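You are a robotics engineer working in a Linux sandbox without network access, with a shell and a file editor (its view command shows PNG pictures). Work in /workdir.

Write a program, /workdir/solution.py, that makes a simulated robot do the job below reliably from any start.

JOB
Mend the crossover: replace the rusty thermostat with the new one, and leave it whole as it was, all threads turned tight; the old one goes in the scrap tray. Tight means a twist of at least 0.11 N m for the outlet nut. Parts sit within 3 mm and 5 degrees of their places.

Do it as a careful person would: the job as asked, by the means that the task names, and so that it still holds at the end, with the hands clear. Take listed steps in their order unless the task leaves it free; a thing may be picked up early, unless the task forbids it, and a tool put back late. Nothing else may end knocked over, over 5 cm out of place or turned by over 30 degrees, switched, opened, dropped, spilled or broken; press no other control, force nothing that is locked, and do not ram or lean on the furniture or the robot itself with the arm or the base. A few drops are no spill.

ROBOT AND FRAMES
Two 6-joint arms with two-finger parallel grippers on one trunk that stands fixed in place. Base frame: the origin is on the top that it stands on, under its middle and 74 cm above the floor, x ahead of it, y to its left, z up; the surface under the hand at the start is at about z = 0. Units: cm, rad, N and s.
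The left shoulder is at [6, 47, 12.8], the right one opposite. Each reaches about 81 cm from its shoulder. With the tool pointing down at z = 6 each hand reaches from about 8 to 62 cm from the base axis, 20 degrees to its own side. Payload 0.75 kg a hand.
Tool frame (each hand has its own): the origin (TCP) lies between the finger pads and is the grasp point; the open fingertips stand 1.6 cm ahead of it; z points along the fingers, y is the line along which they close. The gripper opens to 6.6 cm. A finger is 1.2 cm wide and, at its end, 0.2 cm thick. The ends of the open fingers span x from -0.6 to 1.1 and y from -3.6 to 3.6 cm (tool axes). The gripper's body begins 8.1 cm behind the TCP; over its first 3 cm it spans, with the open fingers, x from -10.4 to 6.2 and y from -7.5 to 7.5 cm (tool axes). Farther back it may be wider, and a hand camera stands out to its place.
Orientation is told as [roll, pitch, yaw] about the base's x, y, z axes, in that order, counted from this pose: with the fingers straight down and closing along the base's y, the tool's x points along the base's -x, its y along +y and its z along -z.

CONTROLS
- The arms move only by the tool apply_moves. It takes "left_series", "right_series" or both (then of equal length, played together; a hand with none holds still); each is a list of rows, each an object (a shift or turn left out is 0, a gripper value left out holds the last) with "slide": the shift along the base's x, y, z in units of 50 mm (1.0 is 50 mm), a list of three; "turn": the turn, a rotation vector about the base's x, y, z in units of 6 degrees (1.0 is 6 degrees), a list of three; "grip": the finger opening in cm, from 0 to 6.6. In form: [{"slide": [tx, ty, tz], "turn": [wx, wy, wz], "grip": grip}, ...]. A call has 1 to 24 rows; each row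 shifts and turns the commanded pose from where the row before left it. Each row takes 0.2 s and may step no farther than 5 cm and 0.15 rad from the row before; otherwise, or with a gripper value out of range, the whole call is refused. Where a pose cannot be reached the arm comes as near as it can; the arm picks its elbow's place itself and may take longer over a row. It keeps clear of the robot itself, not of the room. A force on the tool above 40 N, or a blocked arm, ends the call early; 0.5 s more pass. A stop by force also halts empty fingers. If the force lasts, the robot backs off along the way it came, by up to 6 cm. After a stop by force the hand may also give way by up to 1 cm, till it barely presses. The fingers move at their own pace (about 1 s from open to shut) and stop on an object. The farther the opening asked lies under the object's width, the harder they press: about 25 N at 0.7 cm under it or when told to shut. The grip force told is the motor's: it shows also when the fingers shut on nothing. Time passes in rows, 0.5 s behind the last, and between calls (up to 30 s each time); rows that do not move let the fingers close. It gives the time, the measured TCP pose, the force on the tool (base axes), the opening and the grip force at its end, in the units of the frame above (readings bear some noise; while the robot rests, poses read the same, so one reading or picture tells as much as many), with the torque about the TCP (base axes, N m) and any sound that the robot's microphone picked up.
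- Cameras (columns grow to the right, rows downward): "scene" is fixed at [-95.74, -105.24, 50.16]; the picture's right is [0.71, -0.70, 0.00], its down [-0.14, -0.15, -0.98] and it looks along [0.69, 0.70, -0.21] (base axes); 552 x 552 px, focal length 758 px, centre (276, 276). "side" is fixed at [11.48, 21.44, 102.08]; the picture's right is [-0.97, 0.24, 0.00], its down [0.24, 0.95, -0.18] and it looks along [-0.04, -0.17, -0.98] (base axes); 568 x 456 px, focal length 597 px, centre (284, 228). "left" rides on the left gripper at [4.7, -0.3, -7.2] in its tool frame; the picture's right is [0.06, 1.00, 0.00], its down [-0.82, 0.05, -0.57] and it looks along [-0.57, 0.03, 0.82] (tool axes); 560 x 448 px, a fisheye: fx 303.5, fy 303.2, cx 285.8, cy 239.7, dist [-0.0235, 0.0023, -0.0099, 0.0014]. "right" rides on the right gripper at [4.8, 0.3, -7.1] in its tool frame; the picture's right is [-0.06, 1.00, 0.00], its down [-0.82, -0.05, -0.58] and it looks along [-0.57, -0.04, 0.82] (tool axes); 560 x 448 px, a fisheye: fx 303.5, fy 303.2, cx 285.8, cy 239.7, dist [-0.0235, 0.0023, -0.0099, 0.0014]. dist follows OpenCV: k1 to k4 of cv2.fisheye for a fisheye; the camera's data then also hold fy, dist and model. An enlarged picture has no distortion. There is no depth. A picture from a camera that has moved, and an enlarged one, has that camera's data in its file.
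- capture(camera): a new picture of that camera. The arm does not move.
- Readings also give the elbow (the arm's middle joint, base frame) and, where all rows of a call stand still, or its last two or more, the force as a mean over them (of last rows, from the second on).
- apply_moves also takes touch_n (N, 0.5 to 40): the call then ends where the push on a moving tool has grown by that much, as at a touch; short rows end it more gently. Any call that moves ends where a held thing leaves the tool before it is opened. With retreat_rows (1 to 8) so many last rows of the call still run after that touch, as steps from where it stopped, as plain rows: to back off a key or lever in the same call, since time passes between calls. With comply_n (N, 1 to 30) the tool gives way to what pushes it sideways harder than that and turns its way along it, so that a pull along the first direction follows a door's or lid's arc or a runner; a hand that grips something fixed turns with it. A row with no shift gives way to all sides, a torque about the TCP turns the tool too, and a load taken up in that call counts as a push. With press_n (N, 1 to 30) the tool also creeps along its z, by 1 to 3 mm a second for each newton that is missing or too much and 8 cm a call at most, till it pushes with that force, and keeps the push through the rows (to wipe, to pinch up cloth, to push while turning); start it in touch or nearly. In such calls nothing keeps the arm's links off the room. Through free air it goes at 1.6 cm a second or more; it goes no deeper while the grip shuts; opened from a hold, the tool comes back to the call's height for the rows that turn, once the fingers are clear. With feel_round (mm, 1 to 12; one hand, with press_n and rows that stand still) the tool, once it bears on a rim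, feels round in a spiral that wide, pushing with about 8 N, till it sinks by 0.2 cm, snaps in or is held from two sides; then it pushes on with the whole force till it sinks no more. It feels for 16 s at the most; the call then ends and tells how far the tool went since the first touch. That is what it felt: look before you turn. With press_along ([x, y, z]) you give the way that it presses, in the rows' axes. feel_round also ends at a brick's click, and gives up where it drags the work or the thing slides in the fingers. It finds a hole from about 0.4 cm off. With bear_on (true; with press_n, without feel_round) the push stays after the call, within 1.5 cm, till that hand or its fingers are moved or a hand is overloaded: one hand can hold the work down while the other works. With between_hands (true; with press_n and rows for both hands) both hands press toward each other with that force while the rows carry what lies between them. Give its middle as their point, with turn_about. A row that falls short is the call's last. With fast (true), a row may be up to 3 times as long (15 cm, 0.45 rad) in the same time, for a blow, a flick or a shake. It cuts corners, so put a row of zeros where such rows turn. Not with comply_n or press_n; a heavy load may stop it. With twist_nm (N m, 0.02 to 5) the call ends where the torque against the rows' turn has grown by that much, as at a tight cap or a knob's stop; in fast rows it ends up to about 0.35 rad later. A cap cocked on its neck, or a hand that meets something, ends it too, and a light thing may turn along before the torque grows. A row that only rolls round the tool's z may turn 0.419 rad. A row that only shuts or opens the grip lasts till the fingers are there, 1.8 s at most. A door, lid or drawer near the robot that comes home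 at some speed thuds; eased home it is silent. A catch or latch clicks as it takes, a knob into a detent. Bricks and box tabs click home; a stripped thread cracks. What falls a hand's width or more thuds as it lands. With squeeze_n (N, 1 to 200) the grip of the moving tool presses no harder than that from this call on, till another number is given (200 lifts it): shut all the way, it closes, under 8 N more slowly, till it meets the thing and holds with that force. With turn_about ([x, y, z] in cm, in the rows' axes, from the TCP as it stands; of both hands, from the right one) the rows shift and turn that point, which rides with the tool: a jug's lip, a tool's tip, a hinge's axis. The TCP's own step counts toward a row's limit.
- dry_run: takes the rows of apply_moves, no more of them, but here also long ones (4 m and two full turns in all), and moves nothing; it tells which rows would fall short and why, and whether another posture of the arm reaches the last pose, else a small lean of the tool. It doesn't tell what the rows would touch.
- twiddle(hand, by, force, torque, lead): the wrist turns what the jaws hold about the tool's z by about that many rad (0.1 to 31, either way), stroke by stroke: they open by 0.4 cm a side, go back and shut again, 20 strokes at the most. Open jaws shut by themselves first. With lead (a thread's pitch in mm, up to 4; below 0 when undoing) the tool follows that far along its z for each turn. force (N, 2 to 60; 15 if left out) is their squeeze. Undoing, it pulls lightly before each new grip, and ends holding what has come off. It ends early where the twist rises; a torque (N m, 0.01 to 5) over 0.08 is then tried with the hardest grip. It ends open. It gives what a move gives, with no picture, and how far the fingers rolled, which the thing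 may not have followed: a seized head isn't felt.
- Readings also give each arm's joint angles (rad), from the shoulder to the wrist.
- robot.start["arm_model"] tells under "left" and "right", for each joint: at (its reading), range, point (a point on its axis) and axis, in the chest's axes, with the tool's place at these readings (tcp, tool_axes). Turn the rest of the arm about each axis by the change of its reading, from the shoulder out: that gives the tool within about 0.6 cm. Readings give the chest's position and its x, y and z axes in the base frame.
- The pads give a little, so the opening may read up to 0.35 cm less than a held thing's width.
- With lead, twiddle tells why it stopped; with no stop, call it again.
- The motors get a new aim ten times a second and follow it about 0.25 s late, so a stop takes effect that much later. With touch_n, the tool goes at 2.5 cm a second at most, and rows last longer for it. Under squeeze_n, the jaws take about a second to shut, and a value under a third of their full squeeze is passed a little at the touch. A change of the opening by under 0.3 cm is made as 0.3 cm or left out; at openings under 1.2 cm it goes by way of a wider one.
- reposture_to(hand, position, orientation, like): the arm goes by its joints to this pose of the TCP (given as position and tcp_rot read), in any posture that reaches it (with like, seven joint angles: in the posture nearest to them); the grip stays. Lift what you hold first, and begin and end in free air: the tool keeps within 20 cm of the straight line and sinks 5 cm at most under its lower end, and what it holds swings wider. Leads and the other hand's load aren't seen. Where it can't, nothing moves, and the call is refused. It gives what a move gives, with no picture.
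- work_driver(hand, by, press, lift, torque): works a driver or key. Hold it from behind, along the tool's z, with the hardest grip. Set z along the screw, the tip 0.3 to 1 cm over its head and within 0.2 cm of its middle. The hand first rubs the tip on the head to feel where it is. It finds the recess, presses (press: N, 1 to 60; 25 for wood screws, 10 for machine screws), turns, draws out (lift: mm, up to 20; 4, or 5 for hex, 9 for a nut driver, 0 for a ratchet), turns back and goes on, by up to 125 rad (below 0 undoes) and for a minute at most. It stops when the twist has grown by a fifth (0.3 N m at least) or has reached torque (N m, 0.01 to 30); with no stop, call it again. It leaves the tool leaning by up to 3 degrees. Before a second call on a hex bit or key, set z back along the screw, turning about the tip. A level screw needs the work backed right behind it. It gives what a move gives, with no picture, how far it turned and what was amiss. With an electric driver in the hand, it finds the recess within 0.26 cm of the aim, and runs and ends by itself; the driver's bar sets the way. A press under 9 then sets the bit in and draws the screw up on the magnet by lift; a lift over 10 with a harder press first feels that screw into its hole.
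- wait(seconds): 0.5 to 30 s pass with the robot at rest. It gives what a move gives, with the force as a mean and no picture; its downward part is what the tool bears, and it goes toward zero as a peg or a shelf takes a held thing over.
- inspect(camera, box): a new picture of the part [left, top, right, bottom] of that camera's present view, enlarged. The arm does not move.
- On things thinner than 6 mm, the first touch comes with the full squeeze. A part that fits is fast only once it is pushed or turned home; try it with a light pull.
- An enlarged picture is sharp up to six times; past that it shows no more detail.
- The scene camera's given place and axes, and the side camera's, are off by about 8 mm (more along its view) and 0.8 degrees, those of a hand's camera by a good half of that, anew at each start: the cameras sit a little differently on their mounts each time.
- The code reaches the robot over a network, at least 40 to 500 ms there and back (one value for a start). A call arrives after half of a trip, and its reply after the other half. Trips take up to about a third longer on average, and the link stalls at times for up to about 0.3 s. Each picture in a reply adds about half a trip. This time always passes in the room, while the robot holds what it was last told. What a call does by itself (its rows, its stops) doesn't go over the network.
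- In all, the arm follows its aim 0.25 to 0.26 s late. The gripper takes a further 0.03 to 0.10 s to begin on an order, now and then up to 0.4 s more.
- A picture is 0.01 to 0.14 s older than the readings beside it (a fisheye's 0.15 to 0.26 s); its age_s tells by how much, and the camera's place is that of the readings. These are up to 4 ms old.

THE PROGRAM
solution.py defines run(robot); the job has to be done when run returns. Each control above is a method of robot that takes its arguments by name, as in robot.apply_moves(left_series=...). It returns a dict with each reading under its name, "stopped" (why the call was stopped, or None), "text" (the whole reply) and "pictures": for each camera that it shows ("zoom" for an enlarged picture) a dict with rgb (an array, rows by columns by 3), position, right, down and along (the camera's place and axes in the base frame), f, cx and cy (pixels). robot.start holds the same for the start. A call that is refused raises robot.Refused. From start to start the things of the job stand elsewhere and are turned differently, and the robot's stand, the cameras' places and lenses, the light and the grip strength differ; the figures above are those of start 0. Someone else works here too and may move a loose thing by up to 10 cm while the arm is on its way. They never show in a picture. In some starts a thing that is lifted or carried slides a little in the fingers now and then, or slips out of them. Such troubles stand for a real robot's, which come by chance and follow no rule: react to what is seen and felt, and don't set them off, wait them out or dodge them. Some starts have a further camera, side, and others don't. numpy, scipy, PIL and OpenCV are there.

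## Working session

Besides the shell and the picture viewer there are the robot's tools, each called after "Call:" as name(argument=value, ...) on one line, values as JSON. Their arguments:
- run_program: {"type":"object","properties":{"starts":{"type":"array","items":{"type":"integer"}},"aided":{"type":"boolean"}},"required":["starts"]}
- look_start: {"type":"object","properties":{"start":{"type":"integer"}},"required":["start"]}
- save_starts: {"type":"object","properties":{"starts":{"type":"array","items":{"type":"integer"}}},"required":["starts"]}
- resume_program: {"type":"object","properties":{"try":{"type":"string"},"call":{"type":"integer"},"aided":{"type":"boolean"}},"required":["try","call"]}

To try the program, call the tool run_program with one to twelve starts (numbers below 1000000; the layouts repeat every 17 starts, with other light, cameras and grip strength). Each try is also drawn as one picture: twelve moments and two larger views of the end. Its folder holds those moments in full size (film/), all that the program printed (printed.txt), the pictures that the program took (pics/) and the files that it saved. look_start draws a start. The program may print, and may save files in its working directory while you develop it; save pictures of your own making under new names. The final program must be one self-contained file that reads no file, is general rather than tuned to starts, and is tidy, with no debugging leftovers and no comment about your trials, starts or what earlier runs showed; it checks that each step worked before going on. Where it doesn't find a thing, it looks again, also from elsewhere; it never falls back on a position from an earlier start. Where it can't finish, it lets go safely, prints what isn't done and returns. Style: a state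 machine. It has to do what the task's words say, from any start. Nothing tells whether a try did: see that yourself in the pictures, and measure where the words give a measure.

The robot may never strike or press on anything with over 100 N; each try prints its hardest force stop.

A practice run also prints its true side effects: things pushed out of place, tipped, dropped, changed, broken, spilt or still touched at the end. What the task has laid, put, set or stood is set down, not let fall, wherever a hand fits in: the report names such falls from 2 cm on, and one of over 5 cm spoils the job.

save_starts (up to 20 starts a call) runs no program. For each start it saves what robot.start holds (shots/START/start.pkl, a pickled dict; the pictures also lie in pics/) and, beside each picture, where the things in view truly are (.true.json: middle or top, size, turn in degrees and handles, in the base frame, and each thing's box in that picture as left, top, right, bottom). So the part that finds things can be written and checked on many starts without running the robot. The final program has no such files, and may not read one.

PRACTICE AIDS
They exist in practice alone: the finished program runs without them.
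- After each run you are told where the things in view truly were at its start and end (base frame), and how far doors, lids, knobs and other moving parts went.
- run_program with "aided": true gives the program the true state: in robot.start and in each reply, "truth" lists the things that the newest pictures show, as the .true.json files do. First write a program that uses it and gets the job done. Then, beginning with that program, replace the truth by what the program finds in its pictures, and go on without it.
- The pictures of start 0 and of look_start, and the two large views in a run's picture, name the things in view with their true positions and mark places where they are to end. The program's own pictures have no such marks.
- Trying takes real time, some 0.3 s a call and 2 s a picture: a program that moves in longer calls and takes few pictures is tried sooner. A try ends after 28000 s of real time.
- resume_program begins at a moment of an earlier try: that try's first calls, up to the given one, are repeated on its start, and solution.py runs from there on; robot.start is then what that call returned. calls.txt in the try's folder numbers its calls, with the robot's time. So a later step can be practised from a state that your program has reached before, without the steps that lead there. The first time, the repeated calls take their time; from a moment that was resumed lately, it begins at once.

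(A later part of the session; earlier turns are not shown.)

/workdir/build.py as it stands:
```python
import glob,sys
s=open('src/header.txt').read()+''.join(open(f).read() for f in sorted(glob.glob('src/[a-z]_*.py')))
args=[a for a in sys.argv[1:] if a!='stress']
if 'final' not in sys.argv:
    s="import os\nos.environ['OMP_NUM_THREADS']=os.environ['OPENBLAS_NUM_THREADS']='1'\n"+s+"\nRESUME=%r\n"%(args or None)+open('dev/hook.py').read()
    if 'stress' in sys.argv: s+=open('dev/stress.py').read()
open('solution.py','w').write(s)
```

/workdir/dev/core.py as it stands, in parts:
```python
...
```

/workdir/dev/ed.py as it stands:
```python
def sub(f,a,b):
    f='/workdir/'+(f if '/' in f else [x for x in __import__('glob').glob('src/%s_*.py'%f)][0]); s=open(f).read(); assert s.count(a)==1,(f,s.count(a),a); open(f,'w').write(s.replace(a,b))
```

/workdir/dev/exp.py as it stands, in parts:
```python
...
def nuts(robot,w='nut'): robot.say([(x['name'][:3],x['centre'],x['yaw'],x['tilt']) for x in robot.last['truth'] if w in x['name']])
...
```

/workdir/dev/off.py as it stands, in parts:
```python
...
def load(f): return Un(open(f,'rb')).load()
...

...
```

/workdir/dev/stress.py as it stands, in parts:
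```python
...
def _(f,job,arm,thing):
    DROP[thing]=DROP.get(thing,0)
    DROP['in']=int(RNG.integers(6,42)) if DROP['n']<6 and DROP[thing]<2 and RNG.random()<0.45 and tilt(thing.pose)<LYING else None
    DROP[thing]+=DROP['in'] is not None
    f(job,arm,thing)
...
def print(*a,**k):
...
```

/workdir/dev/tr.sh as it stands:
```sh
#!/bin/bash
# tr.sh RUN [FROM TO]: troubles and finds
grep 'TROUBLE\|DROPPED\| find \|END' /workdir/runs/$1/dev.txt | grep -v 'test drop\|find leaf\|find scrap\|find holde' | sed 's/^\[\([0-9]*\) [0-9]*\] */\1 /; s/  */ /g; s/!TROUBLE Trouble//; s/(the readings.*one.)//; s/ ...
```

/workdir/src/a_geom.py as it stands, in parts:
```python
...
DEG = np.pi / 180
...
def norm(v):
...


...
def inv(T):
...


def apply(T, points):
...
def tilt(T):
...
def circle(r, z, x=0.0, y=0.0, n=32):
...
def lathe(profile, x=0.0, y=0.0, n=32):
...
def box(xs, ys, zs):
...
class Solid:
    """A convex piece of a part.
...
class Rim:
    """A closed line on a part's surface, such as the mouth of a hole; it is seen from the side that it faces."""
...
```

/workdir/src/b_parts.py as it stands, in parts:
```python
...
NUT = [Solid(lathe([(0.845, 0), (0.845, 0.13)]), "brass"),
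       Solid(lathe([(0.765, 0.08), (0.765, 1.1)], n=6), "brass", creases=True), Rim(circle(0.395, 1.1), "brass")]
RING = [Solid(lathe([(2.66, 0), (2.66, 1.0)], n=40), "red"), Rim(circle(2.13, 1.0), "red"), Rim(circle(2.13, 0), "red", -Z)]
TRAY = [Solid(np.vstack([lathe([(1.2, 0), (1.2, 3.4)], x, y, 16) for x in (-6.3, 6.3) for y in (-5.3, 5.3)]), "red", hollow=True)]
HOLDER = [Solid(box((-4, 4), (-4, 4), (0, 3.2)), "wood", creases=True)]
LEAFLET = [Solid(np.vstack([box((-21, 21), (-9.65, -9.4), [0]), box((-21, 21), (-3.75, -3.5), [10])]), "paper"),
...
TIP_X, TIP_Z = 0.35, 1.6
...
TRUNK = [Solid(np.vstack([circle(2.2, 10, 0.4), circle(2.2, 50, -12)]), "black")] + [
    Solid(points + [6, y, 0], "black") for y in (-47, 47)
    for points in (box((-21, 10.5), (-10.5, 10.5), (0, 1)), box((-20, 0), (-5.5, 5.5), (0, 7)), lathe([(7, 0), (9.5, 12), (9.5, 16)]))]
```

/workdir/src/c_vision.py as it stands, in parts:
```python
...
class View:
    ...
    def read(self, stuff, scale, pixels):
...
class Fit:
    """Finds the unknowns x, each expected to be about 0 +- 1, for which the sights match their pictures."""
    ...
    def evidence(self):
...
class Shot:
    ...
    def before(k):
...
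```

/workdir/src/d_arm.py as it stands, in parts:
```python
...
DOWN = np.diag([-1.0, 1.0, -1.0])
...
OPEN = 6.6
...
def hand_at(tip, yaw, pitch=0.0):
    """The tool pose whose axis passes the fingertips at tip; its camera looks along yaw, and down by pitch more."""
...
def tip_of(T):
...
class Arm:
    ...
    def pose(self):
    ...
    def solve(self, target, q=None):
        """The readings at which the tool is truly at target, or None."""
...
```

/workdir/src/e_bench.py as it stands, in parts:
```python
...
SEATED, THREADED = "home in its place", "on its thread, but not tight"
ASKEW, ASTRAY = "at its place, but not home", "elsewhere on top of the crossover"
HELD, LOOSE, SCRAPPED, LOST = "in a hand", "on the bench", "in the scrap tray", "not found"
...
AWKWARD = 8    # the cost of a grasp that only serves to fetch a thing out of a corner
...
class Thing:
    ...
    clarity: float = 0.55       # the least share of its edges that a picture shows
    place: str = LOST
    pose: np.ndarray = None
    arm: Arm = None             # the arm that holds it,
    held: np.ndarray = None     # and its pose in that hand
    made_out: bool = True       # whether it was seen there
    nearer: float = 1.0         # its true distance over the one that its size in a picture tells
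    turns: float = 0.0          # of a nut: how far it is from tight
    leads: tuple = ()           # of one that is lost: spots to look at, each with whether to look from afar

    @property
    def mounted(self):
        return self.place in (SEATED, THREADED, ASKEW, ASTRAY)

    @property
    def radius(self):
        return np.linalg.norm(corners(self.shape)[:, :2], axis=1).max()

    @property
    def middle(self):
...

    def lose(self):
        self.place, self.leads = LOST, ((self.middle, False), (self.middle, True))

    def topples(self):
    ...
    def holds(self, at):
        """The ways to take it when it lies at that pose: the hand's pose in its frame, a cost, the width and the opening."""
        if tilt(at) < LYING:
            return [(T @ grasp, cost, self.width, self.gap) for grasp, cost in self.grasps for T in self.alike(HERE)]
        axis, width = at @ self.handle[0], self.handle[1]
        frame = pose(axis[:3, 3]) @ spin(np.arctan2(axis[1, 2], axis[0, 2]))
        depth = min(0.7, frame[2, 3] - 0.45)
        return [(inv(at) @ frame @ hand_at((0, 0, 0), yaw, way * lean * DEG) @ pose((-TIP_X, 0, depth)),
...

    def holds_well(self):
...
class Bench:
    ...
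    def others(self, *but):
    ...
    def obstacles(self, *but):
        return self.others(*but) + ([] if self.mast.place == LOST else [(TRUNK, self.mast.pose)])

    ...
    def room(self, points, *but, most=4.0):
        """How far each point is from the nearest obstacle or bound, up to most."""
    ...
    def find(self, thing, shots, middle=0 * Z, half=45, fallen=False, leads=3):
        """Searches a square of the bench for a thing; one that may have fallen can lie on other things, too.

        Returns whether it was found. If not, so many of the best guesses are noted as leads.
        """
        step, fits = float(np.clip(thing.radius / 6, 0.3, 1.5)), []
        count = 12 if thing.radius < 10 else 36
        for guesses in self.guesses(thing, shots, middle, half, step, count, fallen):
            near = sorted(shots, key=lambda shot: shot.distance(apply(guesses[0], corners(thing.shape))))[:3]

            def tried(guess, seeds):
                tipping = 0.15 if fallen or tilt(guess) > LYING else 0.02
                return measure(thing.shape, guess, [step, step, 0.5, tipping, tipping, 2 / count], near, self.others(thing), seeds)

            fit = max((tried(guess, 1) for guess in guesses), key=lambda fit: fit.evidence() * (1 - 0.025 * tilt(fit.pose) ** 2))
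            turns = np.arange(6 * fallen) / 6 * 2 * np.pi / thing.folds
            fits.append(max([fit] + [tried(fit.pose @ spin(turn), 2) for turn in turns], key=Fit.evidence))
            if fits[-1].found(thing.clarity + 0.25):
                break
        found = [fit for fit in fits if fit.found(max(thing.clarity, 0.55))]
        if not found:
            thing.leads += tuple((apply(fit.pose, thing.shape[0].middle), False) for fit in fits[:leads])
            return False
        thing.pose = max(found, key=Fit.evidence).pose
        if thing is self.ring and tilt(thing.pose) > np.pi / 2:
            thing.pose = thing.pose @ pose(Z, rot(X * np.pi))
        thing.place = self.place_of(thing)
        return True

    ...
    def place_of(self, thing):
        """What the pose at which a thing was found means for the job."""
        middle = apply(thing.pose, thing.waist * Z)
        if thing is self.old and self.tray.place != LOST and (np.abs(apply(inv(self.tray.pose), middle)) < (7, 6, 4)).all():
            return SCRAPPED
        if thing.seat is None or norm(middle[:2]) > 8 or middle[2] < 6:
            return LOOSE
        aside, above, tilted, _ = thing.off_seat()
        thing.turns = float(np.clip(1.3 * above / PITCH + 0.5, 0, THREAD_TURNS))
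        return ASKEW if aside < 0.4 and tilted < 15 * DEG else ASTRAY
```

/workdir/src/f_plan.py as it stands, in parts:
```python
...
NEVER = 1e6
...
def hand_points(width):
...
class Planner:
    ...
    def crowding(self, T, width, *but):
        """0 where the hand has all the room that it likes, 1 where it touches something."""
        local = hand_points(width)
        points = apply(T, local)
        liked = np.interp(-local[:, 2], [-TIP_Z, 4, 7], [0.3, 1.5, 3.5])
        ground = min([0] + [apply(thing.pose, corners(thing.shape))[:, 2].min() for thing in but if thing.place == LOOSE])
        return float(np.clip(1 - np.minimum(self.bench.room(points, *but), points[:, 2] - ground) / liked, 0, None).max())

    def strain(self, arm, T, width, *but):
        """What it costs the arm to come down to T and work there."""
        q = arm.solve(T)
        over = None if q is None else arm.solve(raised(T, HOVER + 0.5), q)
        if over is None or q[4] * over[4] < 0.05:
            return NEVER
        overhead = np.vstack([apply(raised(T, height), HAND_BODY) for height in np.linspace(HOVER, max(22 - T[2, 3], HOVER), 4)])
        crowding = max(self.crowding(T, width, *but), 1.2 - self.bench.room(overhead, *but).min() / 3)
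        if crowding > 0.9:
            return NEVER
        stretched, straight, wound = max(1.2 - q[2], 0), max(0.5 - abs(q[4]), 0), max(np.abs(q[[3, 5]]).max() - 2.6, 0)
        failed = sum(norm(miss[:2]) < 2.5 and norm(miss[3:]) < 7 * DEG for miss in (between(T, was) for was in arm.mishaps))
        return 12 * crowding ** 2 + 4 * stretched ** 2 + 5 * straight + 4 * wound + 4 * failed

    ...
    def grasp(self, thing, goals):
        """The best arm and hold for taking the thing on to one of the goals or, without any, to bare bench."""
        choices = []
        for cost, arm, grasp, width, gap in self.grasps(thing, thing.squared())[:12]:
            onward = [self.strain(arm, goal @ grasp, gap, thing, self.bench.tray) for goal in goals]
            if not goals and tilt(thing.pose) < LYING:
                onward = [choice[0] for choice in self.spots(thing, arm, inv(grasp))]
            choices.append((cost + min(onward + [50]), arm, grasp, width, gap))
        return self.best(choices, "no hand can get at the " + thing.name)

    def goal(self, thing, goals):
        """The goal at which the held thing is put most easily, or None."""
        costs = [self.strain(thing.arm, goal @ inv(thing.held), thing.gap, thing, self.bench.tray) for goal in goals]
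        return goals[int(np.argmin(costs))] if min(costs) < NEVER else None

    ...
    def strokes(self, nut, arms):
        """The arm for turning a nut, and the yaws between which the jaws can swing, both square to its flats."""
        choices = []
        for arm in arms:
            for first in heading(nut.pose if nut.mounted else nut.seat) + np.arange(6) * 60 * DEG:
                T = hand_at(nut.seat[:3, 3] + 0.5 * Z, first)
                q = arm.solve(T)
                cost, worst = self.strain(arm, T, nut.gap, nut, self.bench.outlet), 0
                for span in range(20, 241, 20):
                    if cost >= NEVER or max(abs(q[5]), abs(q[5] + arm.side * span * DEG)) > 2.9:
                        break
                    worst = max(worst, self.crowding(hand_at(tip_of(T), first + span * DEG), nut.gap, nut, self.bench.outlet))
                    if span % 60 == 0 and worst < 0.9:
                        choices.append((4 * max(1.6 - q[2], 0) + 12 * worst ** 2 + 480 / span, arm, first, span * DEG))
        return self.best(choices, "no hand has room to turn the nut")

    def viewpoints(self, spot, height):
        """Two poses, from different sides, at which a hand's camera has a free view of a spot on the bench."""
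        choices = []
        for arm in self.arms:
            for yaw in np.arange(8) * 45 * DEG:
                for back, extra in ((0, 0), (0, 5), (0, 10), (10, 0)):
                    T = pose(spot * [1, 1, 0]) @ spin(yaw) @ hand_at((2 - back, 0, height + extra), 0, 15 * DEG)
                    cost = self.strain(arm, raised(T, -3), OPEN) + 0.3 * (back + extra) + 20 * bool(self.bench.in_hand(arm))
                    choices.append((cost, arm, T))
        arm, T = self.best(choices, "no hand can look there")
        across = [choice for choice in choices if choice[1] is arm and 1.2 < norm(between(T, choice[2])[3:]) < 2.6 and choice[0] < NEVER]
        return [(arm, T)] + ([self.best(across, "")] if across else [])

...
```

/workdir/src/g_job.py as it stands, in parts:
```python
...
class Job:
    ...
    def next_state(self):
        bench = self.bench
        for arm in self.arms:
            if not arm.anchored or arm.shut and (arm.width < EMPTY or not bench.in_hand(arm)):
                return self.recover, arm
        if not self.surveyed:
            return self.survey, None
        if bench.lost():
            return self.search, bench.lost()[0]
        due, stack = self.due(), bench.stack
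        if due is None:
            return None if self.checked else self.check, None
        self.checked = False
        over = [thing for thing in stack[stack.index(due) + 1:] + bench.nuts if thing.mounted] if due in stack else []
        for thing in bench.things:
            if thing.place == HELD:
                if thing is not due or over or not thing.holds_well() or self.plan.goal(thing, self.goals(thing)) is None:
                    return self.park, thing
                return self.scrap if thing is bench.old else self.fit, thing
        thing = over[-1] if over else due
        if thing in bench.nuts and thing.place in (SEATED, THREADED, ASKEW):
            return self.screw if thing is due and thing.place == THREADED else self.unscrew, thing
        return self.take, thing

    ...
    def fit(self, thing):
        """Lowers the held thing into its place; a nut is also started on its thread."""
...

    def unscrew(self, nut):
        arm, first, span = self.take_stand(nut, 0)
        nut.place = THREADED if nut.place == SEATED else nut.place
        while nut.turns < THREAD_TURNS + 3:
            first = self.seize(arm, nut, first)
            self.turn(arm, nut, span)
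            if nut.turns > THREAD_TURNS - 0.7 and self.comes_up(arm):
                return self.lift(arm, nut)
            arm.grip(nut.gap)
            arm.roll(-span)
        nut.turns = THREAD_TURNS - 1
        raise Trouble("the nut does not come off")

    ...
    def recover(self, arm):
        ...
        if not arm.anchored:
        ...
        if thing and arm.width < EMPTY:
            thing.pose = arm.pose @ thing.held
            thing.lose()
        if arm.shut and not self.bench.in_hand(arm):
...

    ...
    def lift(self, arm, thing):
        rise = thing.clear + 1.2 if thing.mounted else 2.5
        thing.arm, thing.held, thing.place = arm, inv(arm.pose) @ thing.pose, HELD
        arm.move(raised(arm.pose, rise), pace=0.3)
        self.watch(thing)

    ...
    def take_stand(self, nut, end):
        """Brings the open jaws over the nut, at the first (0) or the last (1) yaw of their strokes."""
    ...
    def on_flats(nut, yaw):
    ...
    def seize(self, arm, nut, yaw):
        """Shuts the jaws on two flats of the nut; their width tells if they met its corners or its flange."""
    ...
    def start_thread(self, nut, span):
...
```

View /workdir/v/m.png

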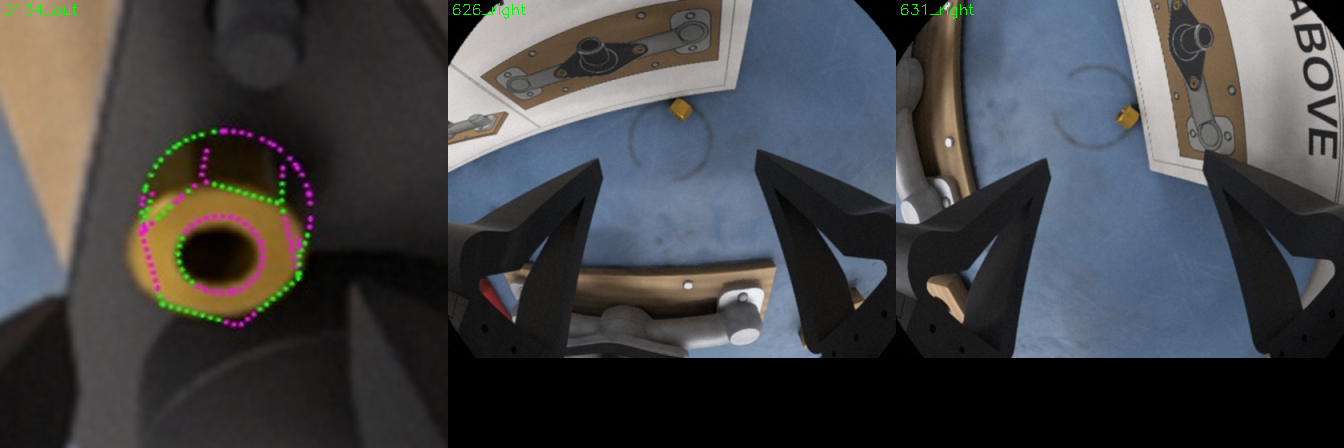

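```bash
cd /workdir && grep '^\[2[0-4][0-9] ' runs/041_start158/dev.txt | grep 'grip\|roll \|anchor\|align' | grep -v TROUBLE | cut -c1-110; cat > dev/t22.py <<'E'
exec(open('/workdir/dev/off.py').read())
for f in sorted(glob.glob('/workdir/runs/041_start158/s/*_job.pkl')):
    n=int(f[-12:-8])
    if 200<n<245:
        job,W=load(f); b=job.bench; nut=b.nuts[0]
        print(n,[ (a.q.round(2),round(a.width,2),tip_of(a.pose).round(2),round(tilt(a.pose@pose(R=DOWN))/DEG,1)) for a in job.away], nut.turns)
        if nut.mounted:
            a,first,span=job.plan.strokes(nut,job.arms); print('    ',a.name,first/DEG,span/DEG,a.solve(job.on_flats(nut,first)).round(2))
E
python3 dev/t22.py
```

```text
[209 419]       align 0 [-0.01  0.    0.05]
[210 421]      grip r 1.19 32.8 tip [5.6  0.06 9.53]
[223 441]       align 1 [ 0.01 -0.05  0.04]
[224 442]      grip r 1.19 33.1 tip [ 5.57 -0.04  9.53]
[237 463]       align 1 [-0.07  0.03 -0.13]
[238 464]      grip r 1.19 33.1 tip [5.57 0.05 9.35]
[239 467]       roll 240 w 1.19 lag 0.56 tq 0.01 [ 5.64 -0.04  9.36]
201 [(array([1.16, 0.35, 1.28, 0.08, 1.7 , 0.55]), 6.6, array([ 4.18,  1.58, 16.82]), 14.9)] 5.217177529723832
     right 89.59273535083229 239.99999999999997 [ 1.25  0.18  1.76 -0.04  1.16  1.42]
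211 [(array([ 1.24,  0.18,  1.77, -0.05,  1.2 , -0.3 ]), 0.0, array([6.62, 0.37, 9.58]), 2.1)] 5.217177529723832
     right 90.46700070561305 239.99999999999997 [ 1.25  0.18  1.76 -0.04  1.17  1.4 ]
214 [(array([ 1.24,  0.18,  1.76, -0.05,  1.2 , -0.3 ]), 0.99, array([6.61, 0.37, 9.61]), 2.1)] 5.217177529723832
     right 90.46700070561305 239.99999999999997 [ 1.25  0.18  1.76 -0.04  1.17  1.4 ]
225 [(array([ 1.25,  0.18,  1.76, -0.04,  1.21, -0.36]), 0.0, array([ 6.61, -0.1 ,  9.51]), 2.7)] 5.217177529723832
     right 87.96072381938036 239.99999999999997 [ 1.25  0.18  1.76 -0.04  1.17  1.45]
228 [(array([ 1.25,  0.18,  1.76, -0.04,  1.22, -0.36]), 0.99, array([ 6.65, -0.11,  9.52]), 2.8)] 5.217177529723832
     right 87.96072381938036 239.99999999999997 [ 1.25  0.18  1.76 -0.04  1.17  1.45]
243 [(array([ 1.25,  0.15,  1.71, -0.04,  1.23, -2.98]), 1.19, array([ 5.47,  0.1 , 12.11]), 0.9)] 5.883844196390499
```

```bash
cd /workdir && python3 - <<'E'
exec(open('dev/ed.py').read())
sub('b','''       Solid(lathe([(0.765, 0.08), (0.765, 1.1)], n=6), "brass", creases=True), Rim(circle(0.395, 1.1), "brass")]''',
'''       Solid(lathe([(0.765, 0.08), (0.765, 1.1)], n=6), "brass", creases=True),
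       Rim(circle(0.395, 1.1), "brass"), Rim(circle(0.395, 0), "brass", -Z)]''')
sub('b','''HOLDER = [''','''TRAY_WALLS = [Solid(box(xs, ys, (0, top)), "red") for xs, ys, top in (
    ((-7.5, 7.5), (-6.5, 6.5), 0.4), ((-7.5, 7.5), (-6.5, -6), 3.4), ((-7.5, 7.5), (6, 6.5), 3.4),
    ((-7.5, -7), (-6.5, 6.5), 3.4), ((7, 7.5), (-6.5, 6.5), 3.4))]
HOLDER = [''')
sub('e','''        return self.others(*but) + ([] if self.mast.place == LOST else [(TRUNK, self.mast.pose)])''',
'''        trunk = [] if self.mast.place == LOST else [(TRUNK, self.mast.pose)]
        return [(TRAY_WALLS if shape is TRAY else shape, T) for shape, T in self.others(*but)] + trunk''')
sub('e','''ASKEW, ASTRAY = "at its place, but not home", "elsewhere on top of the crossover"''',
'''PERCHED, ASKEW, ASTRAY = "on its stud's end", "at its place, but not home", "elsewhere on top of the crossover"''')
sub('e','(SEATED, THREADED, ASKEW, ASTRAY)','(SEATED, THREADED, PERCHED, ASKEW, ASTRAY)')
sub('e','''each with whether to look from afar
''','''each with whether to look from afar
    slipped: bool = False       # whether it was lost out of the fingers
    mistakes: tuple = ()        # the poses at which it could not be had, since it was last lifted
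''')
sub('e','''    def lose(self):
        self.place, self.leads = LOST, ((self.middle, False), (self.middle, True))
''','''    def lose(self, slipped=False):
        self.place, self.leads = LOST, ((self.middle, False), (self.middle, True))
        self.slipped, self.mistakes = slipped, () if slipped else self.mistakes + (self.pose,)

    def credit(self, fit):
        """How much speaks for a fit: less if it has the thing lie over, or at a pose that was a mistake before."""
        again = sum(norm((fit.pose - was)[:2, 3]) < 1.5 and fit.pose[:, 2] @ was[:, 2] > 0.85 for was in self.mistakes)
        return fit.evidence() * (1 - 0.02 * tilt(fit.pose) ** 2) * 0.8 ** again
''')
sub('e','''key=lambda fit: fit.evidence() * (1 - 0.025 * tilt(fit.pose) ** 2))''','key=thing.credit)')
sub('e','thing.pose = max(found, key=Fit.evidence).pose','thing.pose = max(found, key=thing.credit).pose')
sub('e','''        return [(inv(at) @ frame @ hand_at((0, 0, 0), yaw, way * lean * DEG) @ pose((-TIP_X, 0, depth)),
                 abs(lean - min((tilt(at) - self.topple) / DEG / 2, 50)) / 2.5, width, min(width + 1.6, OPEN))
                for yaw, way in ((0, 1), (np.pi, -1)) for lean in range(-10, 51, 10)]
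''','''        righting = min((tilt(at) - self.topple) / DEG / 2, 50)
        ways = [(0, lean, abs(lean - righting) / 2.5) for lean in range(-30, 51, 10)]
        if axis[2, 2] < -0.9:
            ways = [(turn, lean, (righting - lean) / 2.5) for turn in range(0, 360, 45) for lean in (0, 25, 50)]
        elif self.shape is NUT:
            ways += [(turn, lean, 3 * AWKWARD) for turn in range(30, 360, 30) for lean in (0, 25)]
        return [(inv(at) @ frame @ hand_at(0 * Z, turn * DEG + yaw, way * lean * DEG) @ pose((-TIP_X, 0, depth)),
                 cost, width, min(width + 1.6, OPEN)) for yaw, way in ((0, 1), (np.pi, -1)) for turn, lean, cost in ways]
''')
sub('e','''            return SCRAPPED
''','''            return LOOSE if thing.slipped else SCRAPPED
''')
sub('e','''        """What the pose at which a thing was found means for the job."""''','''        """What the pose at which a thing was found means for the job. What has fallen into the tray isn't yet set down."""''')
sub('e','''        return ASKEW if aside < 0.4 and tilted < 15 * DEG else ASTRAY''','''        if aside > 0.4 or tilted > 15 * DEG:
            return ASTRAY
        return PERCHED if thing in self.nuts and above > 0.35 else ASKEW''')
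sub('f','''        """0 where the hand has all the room that it likes, 1 where it touches something."""
        local = hand_points(width)
        points = apply(T, local)
        liked = np.interp(-local[:, 2], [-TIP_Z, 4, 7], [0.3, 1.5, 3.5])
''','''        """What it costs that the hand has less room than it likes. Only its fingertips may ever brush something."""
        local = hand_points(width)
        points = apply(T, local)
        liked, least = (np.interp(-local[:, 2], [-TIP_Z, 4, 7], room) for room in ([0.3, 1.5, 3.5], [-0.7, 0.15, 0.35]))
''')
sub('f','''        return float(np.clip(1 - np.minimum(self.bench.room(points, *but), points[:, 2] - ground) / liked, 0, None).max())
''','''        room = np.minimum(self.bench.room(points, *but), points[:, 2] - ground)
        return NEVER if (room < least).any() else 12 * max(1 - (room / liked).min(), 0) ** 2
''')
sub('f','''        crowding = max(self.crowding(T, width, *but), 1.2 - self.bench.room(overhead, *but).min() / 3)
        if crowding > 0.9:
            return NEVER
''','''        headroom = self.bench.room(overhead, *but, most=3.6).min()
        crowding = max(self.crowding(T, width, *but), 1.33 * (3.6 - headroom) ** 2, NEVER * (headroom < 0.9))
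''')
sub('f','return 12 * crowding ** 2 + 4 * stretched','return crowding + 4 * stretched')
sub('f','''                    if span % 60 == 0 and worst < 0.9:
                        choices.append((4 * max(1.6 - q[2], 0) + 12 * worst ** 2 + 480 / span,''','''                    if span % 60 == 0:
                        choices.append((4 * max(1.6 - q[2], 0) + worst + 480 / span,''')
sub('f','gap, thing, self.bench.tray) for goal in goals]\n            if','gap, thing) for goal in goals]\n            if')
sub('f','thing.gap, thing, self.bench.tray)','thing.gap, thing)')
sub('f','for yaw in np.arange(8) * 45 * DEG:','for yaw in (np.arange(8) + self.random.random()) * 45 * DEG:')
sub('f','''                    choices.append((cost, arm, T))''','''                    choices.append((cost + 0.5 * self.random.random(), arm, T))''')
sub('g','''            thing.pose = arm.pose @ thing.held
            thing.lose()''','''            thing.pose = arm.pose @ thing.held
            thing.lose(slipped=True)''')
sub('g','''        if thing in bench.nuts and thing.place in (SEATED, THREADED, ASKEW):''','''        if thing.place == PERCHED:
            return self.restart, thing
        if thing in bench.nuts and thing.place in (SEATED, THREADED, ASKEW):''')
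sub('g','''    def unscrew(self, nut):''','''    def restart(self, nut):
        """A nut that was found on its stud's end may stick there if turned back, so it is first turned in a little."""
        arm, first, span = self.take_stand(nut, 1)
        self.seize(arm, nut, first + span)
        nut.taken_by(arm)
        self.start_thread(nut, span)

    def unscrew(self, nut):''')
sub('g','''        thing.arm, thing.held, thing.place = arm, inv(arm.pose) @ thing.pose, HELD
''','''        thing.taken_by(arm)
''')
sub('e','''    def lose(self, slipped''','''    def taken_by(self, arm):
        self.arm, self.held, self.place, self.mistakes = arm, inv(arm.pose) @ self.pose, HELD, ()

    def lose(self, slipped''')
E
sed -i 's/RNG.random()<0.45/RNG.random()<(0.15 if thing.shape is NUT else 0.6)/' dev/stress.py; python3 build.py stress; grep -n 'class Solid' -A45 src/a_geom.py | grep -n 'hollow'
```

```text
5:98-    A hollow one doesn't hide what lies within it.
8:101-    def __init__(self, points, stuff, creases=False, shown=1.0, hollow=False):
9:102-        self.points, self.stuff, self.shown, self.hollow = np.asarray(points, float), stuff, shown, hollow
```

Call:
run_program(starts=[162,163,164,165,166], aided=true)

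```text
start 162: the program ran to its end; ended at 1316 s after 634 calls; force stops 0; side effects: none; picture: runs/042_start162/film.png
truly, at the start (base frame, cm): new thermostat middle [26.4, 31.9, 1.5], turned -159.0 degrees; water outlet middle [14.4, -1.1, 10.4], turned 98.0 degrees; outlet nut middle [15.7, -6.6, 8.0], turned 98.0 degrees; outlet nut middle [14.2, 4.5, 8.0], turned 98.0 degrees; scrap top [22.3, -29.3, -0.5], turned 98.0 degrees; scrap tray middle [22.3, -29.3, 0.8], turned 98.0 degrees; thermostat holder middle [15.7, 26.3, 0.7], turned 98.0 degrees
truly, at the end (base frame, cm): new thermostat middle [15.0, -1.1, 5.7], turned 99.0 degrees; water outlet middle [14.3, -1.1, 10.5], turned 98.0 degrees; outlet nut middle [15.7, -6.6, 8.6], turned -82.0 degrees; outlet nut middle [14.2, 4.5, 8.6], turned -142.0 degrees; rusty thermostat middle [22.4, -29.3, 1.9], turned 99.0 degrees; scrap top [22.4, -29.3, -0.5], turned 98.0 degrees; scrap tray middle [22.4, -29.3, 0.8], turned 98.0 degrees; thermostat holder middle [15.7, 26.3, 0.7], turned 98.0 degrees
Done: the new thermostat is in, both nuts are tight, the old one is in the scrap tray.

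start 163: the program ran to its end; ended at 1181 s after 559 calls; force stops 0; side effects: none; picture: runs/042_start163/film.png
truly, at the start (base frame, cm): new thermostat middle [25.6, -23.3, 1.6], turned -132.0 degrees; water outlet middle [19.9, -0.6, 10.6], turned -86.0 degrees; outlet nut middle [19.0, 4.9, 8.1], turned -86.0 degrees; outlet nut middle [19.7, -6.2, 8.1], turned -86.0 degrees; scrap top [14.0, 28.1, -0.4], turned -86.0 degrees; thermostat leaflet middle [45.4, -1.9, 12.5], turned -77.0 degrees; thermostat holder middle [16.6, -27.9, 0.8], turned -86.0 degrees; scrap tray middle [14.0, 28.1, 0.9], turned -86.0 degrees
truly, at the end (base frame, cm): new thermostat middle [19.4, -0.6, 5.8], turned -87.0 degrees; water outlet middle [20.0, -0.6, 10.6], turned -86.0 degrees; outlet nut middle [19.0, 4.9, 8.8], turned -87.0 degrees; outlet nut middle [19.7, -6.2, 8.8], turned -87.0 degrees; rusty thermostat middle [14.1, 27.9, 2.0], turned -86.0 degrees; scrap top [14.0, 28.0, -0.4], turned -86.0 degrees; thermostat holder middle [16.6, -27.9, 0.8], turned -86.0 degrees; scrap tray middle [14.0, 28.0, 0.9], turned -86.0 degrees; thermostat leaflet middle [45.4, -1.9, 12.5], turned -77.0 degrees
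Done: the new thermostat is in, both nuts are tight, the old one is in the scrap tray.

start 164: the program ran to its end; ended at 1328 s after 438 calls; force stops 0; side effects: ts old was dropped, not set down; picture: runs/042_start164/film.png
truly, at the start (base frame, cm): new thermostat middle [26.4, -23.5, 2.1], turned 15.0 degrees; water outlet middle [18.5, -2.1, 11.1], turned -84.0 degrees; outlet nut middle [17.3, 3.4, 8.6], turned -84.0 degrees; outlet nut middle [18.4, -7.8, 8.6], turned -84.0 degrees; scrap top [11.6, 26.3, 0.1], turned -84.0 degrees; thermostat leaflet middle [40.6, 3.5, 13.0], turned -78.0 degrees; thermostat holder middle [16.0, -29.5, 1.3], turned -84.0 degrees; scrap tray middle [11.6, 26.3, 1.4], turned -84.0 degrees
truly, at the end (base frame, cm): new thermostat middle [26.4, -23.5, 2.1], turned 15.0 degrees; outlet seal middle [6.4, 9.3, 0.2], turned -58.0 degrees; water outlet middle [6.6, -11.9, 4.1], turned -116.0 degrees; outlet nut middle [15.1, 6.0, 1.7], turned 66.0 degrees; outlet nut middle [30.5, -15.0, 0.3], turned 156.0 degrees; rusty thermostat middle [6.7, -2.6, 2.0], turned -146.0 degrees; scrap top [11.6, 26.3, 0.1], turned -84.0 degrees; thermostat holder middle [16.0, -29.5, 1.3], turned -84.0 degrees; scrap tray middle [11.6, 26.3, 1.4], turned -84.0 degrees; thermostat leaflet middle [40.6, 3.5, 13.0], turned -78.0 degrees
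Not done: the rusty thermostat is still on the bench; the new thermostat is still on the bench; the seal ring is still on the bench; the water outlet is still on the bench; the outlet nut is still on the bench; the outlet nut is still on the bench.

start 165: the program ran to its end; ended at 1390 s after 591 calls; force stops 0; side effects: ts old was dropped, not set down; picture: runs/042_start165/film.png
truly, at the start (base frame, cm): new thermostat middle [25.1, -28.7, 2.0], turned 50.0 degrees; water outlet middle [20.1, -3.9, 11.0], turned -94.0 degrees; outlet nut middle [19.9, 1.8, 8.5], turned -94.0 degrees; outlet nut middle [19.1, -9.4, 8.5], turned -94.0 degrees; scrap top [18.1, 25.4, 0.0], turned -94.0 degrees; thermostat leaflet middle [46.2, 1.5, 12.9], turned -75.0 degrees; thermostat holder middle [13.1, -30.4, 1.2], turned -94.0 degrees; scrap tray middle [18.1, 25.4, 1.3], turned -94.0 degrees
truly, at the end (base frame, cm): new thermostat middle [19.6, -3.8, 6.2], turned 84.0 degrees; water outlet middle [20.1, -3.8, 11.0], turned -94.0 degrees; outlet nut middle [19.9, 1.8, 9.1], turned 25.0 degrees; outlet nut middle [19.1, -9.4, 9.1], turned 26.0 degrees; rusty thermostat middle [18.2, 25.2, 2.4], turned -95.0 degrees; scrap top [18.1, 25.4, 0.0], turned -94.0 degrees; thermostat holder middle [13.1, -30.4, 1.2], turned -94.0 degrees; scrap tray middle [18.1, 25.4, 1.3], turned -94.0 degrees
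Done: the new thermostat is in, both nuts are tight, the old one is in the scrap tray.

start 166: the program ran to its end; ended at 1217 s after 553 calls; force stops 0; side effects: none; picture: runs/042_start166/film.png
truly, at the start (base frame, cm): new thermostat middle [3.5, -11.5, 2.1], turned -92.0 degrees; water outlet middle [17.1, -2.7, 11.1], turned -84.0 degrees; outlet nut middle [15.9, 2.8, 8.6], turned -84.0 degrees; outlet nut middle [17.1, -8.3, 8.6], turned -84.0 degrees; scrap top [10.1, 25.7, 0.1], turned -84.0 degrees; thermostat leaflet middle [44.3, -9.5, 13.0], turned -96.0 degrees; thermostat holder middle [14.7, -30.1, 1.3], turned -84.0 degrees; scrap tray middle [10.1, 25.7, 1.4], turned -84.0 degrees
truly, at the end (base frame, cm): new thermostat middle [16.5, -2.8, 6.3], turned -85.0 degrees; water outlet middle [17.1, -2.8, 11.1], turned -84.0 degrees; outlet nut middle [15.9, 2.8, 9.2], turned 158.0 degrees; outlet nut middle [17.1, -8.3, 9.2], turned -85.0 degrees; rusty thermostat middle [10.2, 25.6, 2.5], turned -83.0 degrees; scrap top [10.1, 25.7, 0.1], turned -84.0 degrees; thermostat holder middle [14.7, -30.1, 1.3], turned -84.0 degrees; scrap tray middle [10.1, 25.7, 1.4], turned -84.0 degrees; thermostat leaflet middle [44.3, -9.5, 13.0], turned -96.0 degrees
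Done: the new thermostat is in, both nuts are tight, the old one is in the scrap tray.
```

```bash
cd /workdir && for r in 164; do echo == $r; dev/tr.sh 042_start$r | head -18; done; for r in 165 162 163 166; do echo == $r; dev/tr.sh 042_start$r; done; grep -v ' loc ' runs/042_start165/dev.txt | grep -A12 '# scrap' | tail -14 | sed 's/^\[\([0-9]*\) [0-9]*\] */\1 /; s/  */ /g' | cut -c1-140
```

```text
== 164
30 find new t True [22.28 6.47 0.25] y97 t[-0.4 0.1] 13s | T (22.1 6.3 -0.0) y99 t0
106 !DROPPED at [-6.78 -1.05 28.29]
119 find outle True [-8.51 -2.53 2.33] y-12 t91 7s | T (-8.4 -1.9 0.8) y150 t102
225 !DROPPED at [ 8.08 -12.82 2.84]
252 !DROPPED at [-12.78 -8.68 12.66]
263 find seal True [-12.66 -10.31 0.31] y-145 t[ 5. -12.] 4s 
278 !DROPPED at [-5.22 -0.12 17.49]
290 find rusty True [-0.19 -0.05 4.89] y-1 t[0.5 0.6] 3s | T (-0.8 -11.1 -1.3) y-62 t129
303 (the jaws did not close on the rusty thermostat) [take]
315 find rusty True [ 0.09 -0.15 4.87] y6 t[-2.1 2.9] 3s | T (-0.8 -11.1 -1.3) y-62 t129
326 (the jaws did not close on the rusty thermostat) [take]
336 find rusty True [ 0.13 -13.01 3.4 ] y-58 t129 14s | T (-0.8 -11.1 -1.3) y-62 t129
336 (no hand can get at the rusty thermostat) [take, grasp, best]
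344 find rusty True [ 0.15 -12.87 3.53] y-65 t128 12s | T (-0.8 -11.1 -1.3) y-62 t129
344 (no hand can get at the rusty thermostat) [take, grasp, best]
352 find rusty True [ 0.22 -12.83 3.28] y32 t131 11s | T (-0.8 -11.1 -1.3) y-62 t129
352 (no hand can get at the rusty thermostat) [take, grasp, best]
363 find rusty True [-1.7 -9.37 -0.01] y-153 t51 18s | T (-0.8 -11.1 -1.3) y-62 t129
== 165
30 find new t True [24.67 7.36 0.39] y143 t[-0.3 0. ] 12s | T (24.4 7.3 0.0) y144 t0
233 !DROPPED at [-13.53 -10.68 4.89]
243 find seal True [-13.88 -12.67 0.43] y-173 t[ 3.5 -12.3] 4s 
259 !DROPPED at [-25.29 -2.22 16.55]
270 find rusty True [-26.01 -2.09 0.22] y0 t[ 0.7 -0.2] 13s | T (-25.6 -2.0 0.4) y1 t0
286 !DROPPED at [-25.09 -1.95 8.61]
296 find rusty True [-25.46 -1.95 0.37] y-2 t[ 0.2 -0.5] 13s | T (-25.4 -2.0 0.4) y0 t0
338 !DROPPED at [-0.1 -0.1 14.4]
351 find new t True [ 0. -0.1 4.93] y-1 t[1.3 1.3] 3s | T (0.0 0.0 4.2) y-180 t0
372 !DROPPED at [-0.38 0.08 8.74]
378 (the new thermostat has slid in the fingers) [fit, check_hold]
379 (stopped in row 13 (right hand): the held thing left the tool [park, travel, follow, send]
390 find new t True [ 5.11 11.76 1.06] y-16 t60 11s | T (6.3 13.5 -2.1) y165 t59
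490 !DROPPED at [ 6.65 -11.2 16.31]
502 find water True [ 6.66 -18.19 0.5 ] y-65 t[-0.5 0.7] 12s | T (7.1 -17.6 0.0) y-65 t0
591 # END cpu 153
== 162
26 find new t True [ 31.21 -15.99 0.3 ] y107 t[-0.7 0.2] 13s | T (31.0 -15.9 -0.0) y103 t0
211 !DROPPED at [ 2.87 -7.25 16.39]
223 find water True [ -2.69 -19.28 3.93] y32 t125 12s | T (-0.1 -21.9 -6.1) y32 t125
238 !DROPPED at [ 9.02 -14.4 4.51]
248 find seal True [ 8.29 -12.56 0.29] y6 t[-2.5 -6.8] 4s 
263 !DROPPED at [ 0.72 -0.08 15.08]
276 find rusty True [ 0.4 -0.1 4.89] y-5 t[-9.9 1.4] 3s | T (-0.0 0.1 4.2) y-3 t0
292 !DROPPED at [-6.74 -3.7 16.66]
303 find rusty True [-7.81 -9.06 3.48] y39 t134 12s | T (-8.2 -10.6 -1.5) y-11 t134
389 !DROPPED at [ 9.66 -10.62 16.84]
399 find new t True [11.65 -9.06 1.07] y-25 t60 10s | T (12.9 -7.3 -2.0) y155 t59
436 !DROPPED at [ 16.54 -18.63 10.49]
450 find new t True [ 16.58 -18.92 0.28] y78 t[-14.7 16.8] 12s | T (15.7 -18.3 -1.2) y-104 t23
634 # END cpu 176
== 163
28 find new t True [23.25 4.73 0.37] y139 t[ 0.1 -0.4] 12s | T (23.0 4.7 -0.0) y-46 t0
204 !DROPPED at [ 10.24 -13.67 16.15]
218 find water True [ 9.03 -19.1 0.01] y-31 t[-0. 0.2] 14s | T (9.3 -18.5 -0.0) y-31 t0
255 !DROPPED at [ 0.46 -0.01 10.27]
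267 find rusty True [-0.02 -0.07 4.81] y-1 t[0.8 0.7] 3s | T (0.1 0.0 4.2) y-1 t0
309 !DROPPED at [14.96 5.38 15.83]
320 find new t False [([15., 5., 15.])] 27s | T (31.9 18.0 -2.2) y-22 t59
320 (the new thermostat was not found) [search]
326 find new t True [30.82 17.36 0.49] y165 t51 19s | T (31.9 18.0 -2.2) y-22 t59
365 !DROPPED at [20.56 12.52 9.15]
376 find new t True [20.9 12.35 -0. ] y146 t[0.1 0.5] 12s | T (21.0 12.2 -0.0) y-33 t0
517 !DROPPED at [-9.09 3.41 15.32]
529 find outle True [-8.35 4.93 0.86] y-7 t[4.5 0.4] 7s | T (-8.2 5.0 1.2) y22 t0
559 # END cpu 175
== 166
28 find new t True [ 7.46 -13.8 -0.02] y-8 t[-0.3 0.7] 13s | T (7.3 -13.8 -0.0) y-8 t0
105 !DROPPED at [-10.2 13.05 6.63]
115 find outle True [-9.99 14.4 -0.48] y68 t[-0.5 1.9] 4s | T (-9.9 14.3 -0.0) y-90 t0
246 !DROPPED at [-19.77 -16.48 4.76]
256 find seal True [-18.58 -17.6 0.34] y-3 t[ 0.2 -0.2] 4s 
277 !DROPPED at [ 0.27 0.06 13.52]
290 find rusty True [ 0. -0.05 4.76] y-2 t[-0.4 0.6] 3s | T (-0.0 0.0 4.2) y-1 t0
311 !DROPPED at [-29.17 -3.55 15.65]
321 find rusty True [-29.72 -3.51 0.59] y1 t[0.9 0.5] 13s | T (-29.5 -3.2 0.4) y2 t0
362 !DROPPED at [ 7.1 -13.85 5.9 ]
375 find new t True [ 7.49 -13.8 0.05] y171 t[ 0.1 -0. ] 13s | T (7.5 -13.8 -0.0) y-8 t0
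395 !DROPPED at [-0.32 -0.05 8.57]
401 (the new thermostat has slid in the fingers) [fit, check_hold]
553 # END cpu 127
309 see rusty held [-25.43 -1.88 2.7 ] y-2 t[0.5 0.1] m0.79 l0.91 H[0.25 0.01 3.41] | T (-25.3 -1.8 2.8) y0 t1
309 # scrap rusty thermostat 3 cpu 90
312 see rusty held [-28.66 -3.21 11.77] y1 t[-0.3 -0. ] m0.83 l1.01 H[0.23 0.01 3.42] | T (-28.7 -3.1 11.9) y2 t0
312 see scrap loose [-29.04 -3.51 -0.48] y-0 t[-0.1 0.6] m1.00 l1.59 | T (-29.0 -3.4 0.0) y0 t0
314 see rusty held [-28.96 -3.35 4.94] y2 t[0.1 0.2] m0.84 l0.98 H[0.24 0. 3.42] | T (-28.9 -3.2 5.0) y0 t0
314 see scrap loose [-29.06 -3.51 -0.19] y-0 t[0.1 0.2] m1.00 l1.53 | T (-29.0 -3.4 0.0) y0 t0
317 sink 0.45 [-0. 0. -0.] F [0 1 4] [-4 6 15]
322 see rusty scrapped [-28.96 -3.43 0.35] y-3 t[ 0.3 -0.5] m0.80 l0.63 | T (-28.8 -3.3 0.4) y-1 t0
322 # take new thermostat 1 cpu 92
327 see new t loose [24.55 7.4 0.18] y146 t[-0.1 -0.6] m0.85 l0.81 | T (24.4 7.3 0.0) y144 t0
329 see new t loose [24.5 7.39 0.06] y144 t[-0.2 -0.6] m0.85 l0.80 | T (24.4 7.3 0.0) y144 t0
331 align 1 [ 0.06 -0.04 -0.12]
332 grip r 1.2 33.3 tip [24.21 7.59 3.39]
334 see new t held [24.44 7.53 2.38] y144 t[-0. -0.5] m0.88 l0.91 H[ 0.33 -0.05 3.41] | T (24.4 7.4 2.4) y143 t0
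```

```bash
cd /workdir && wc -l src/* && cat src/header.txt && cat build.py
```

```text
  200 src/a_geom.py
   87 src/b_parts.py
  337 src/c_vision.py
  358 src/d_arm.py
  310 src/e_bench.py
  170 src/f_plan.py
  472 src/g_job.py
    6 src/header.txt
 1940 total
"""Replaces the rusty thermostat of a coolant crossover.

The nuts, the outlet and the seal ring come off and are set on bare bench, the rusty thermostat goes in the scrap
tray, and the new one, the ring, the outlet and the nuts go back on. Everything is found by fitting the parts'
shapes to pictures from the hands' cameras. Lengths are in cm.
"""
import glob,sys
s=open('src/header.txt').read()+''.join(open(f).read() for f in sorted(glob.glob('src/[a-z]_*.py')))
args=[a for a in sys.argv[1:] if a!='stress']
if 'final' not in sys.argv:
    s="import os\nos.environ['OMP_NUM_THREADS']=os.environ['OPENBLAS_NUM_THREADS']='1'\n"+s+"\nRESUME=%r\n"%(args or None)+open('dev/hook.py').read()
    if 'stress' in sys.argv: s+=open('dev/stress.py').read()
open('solution.py','w').write(s)
```

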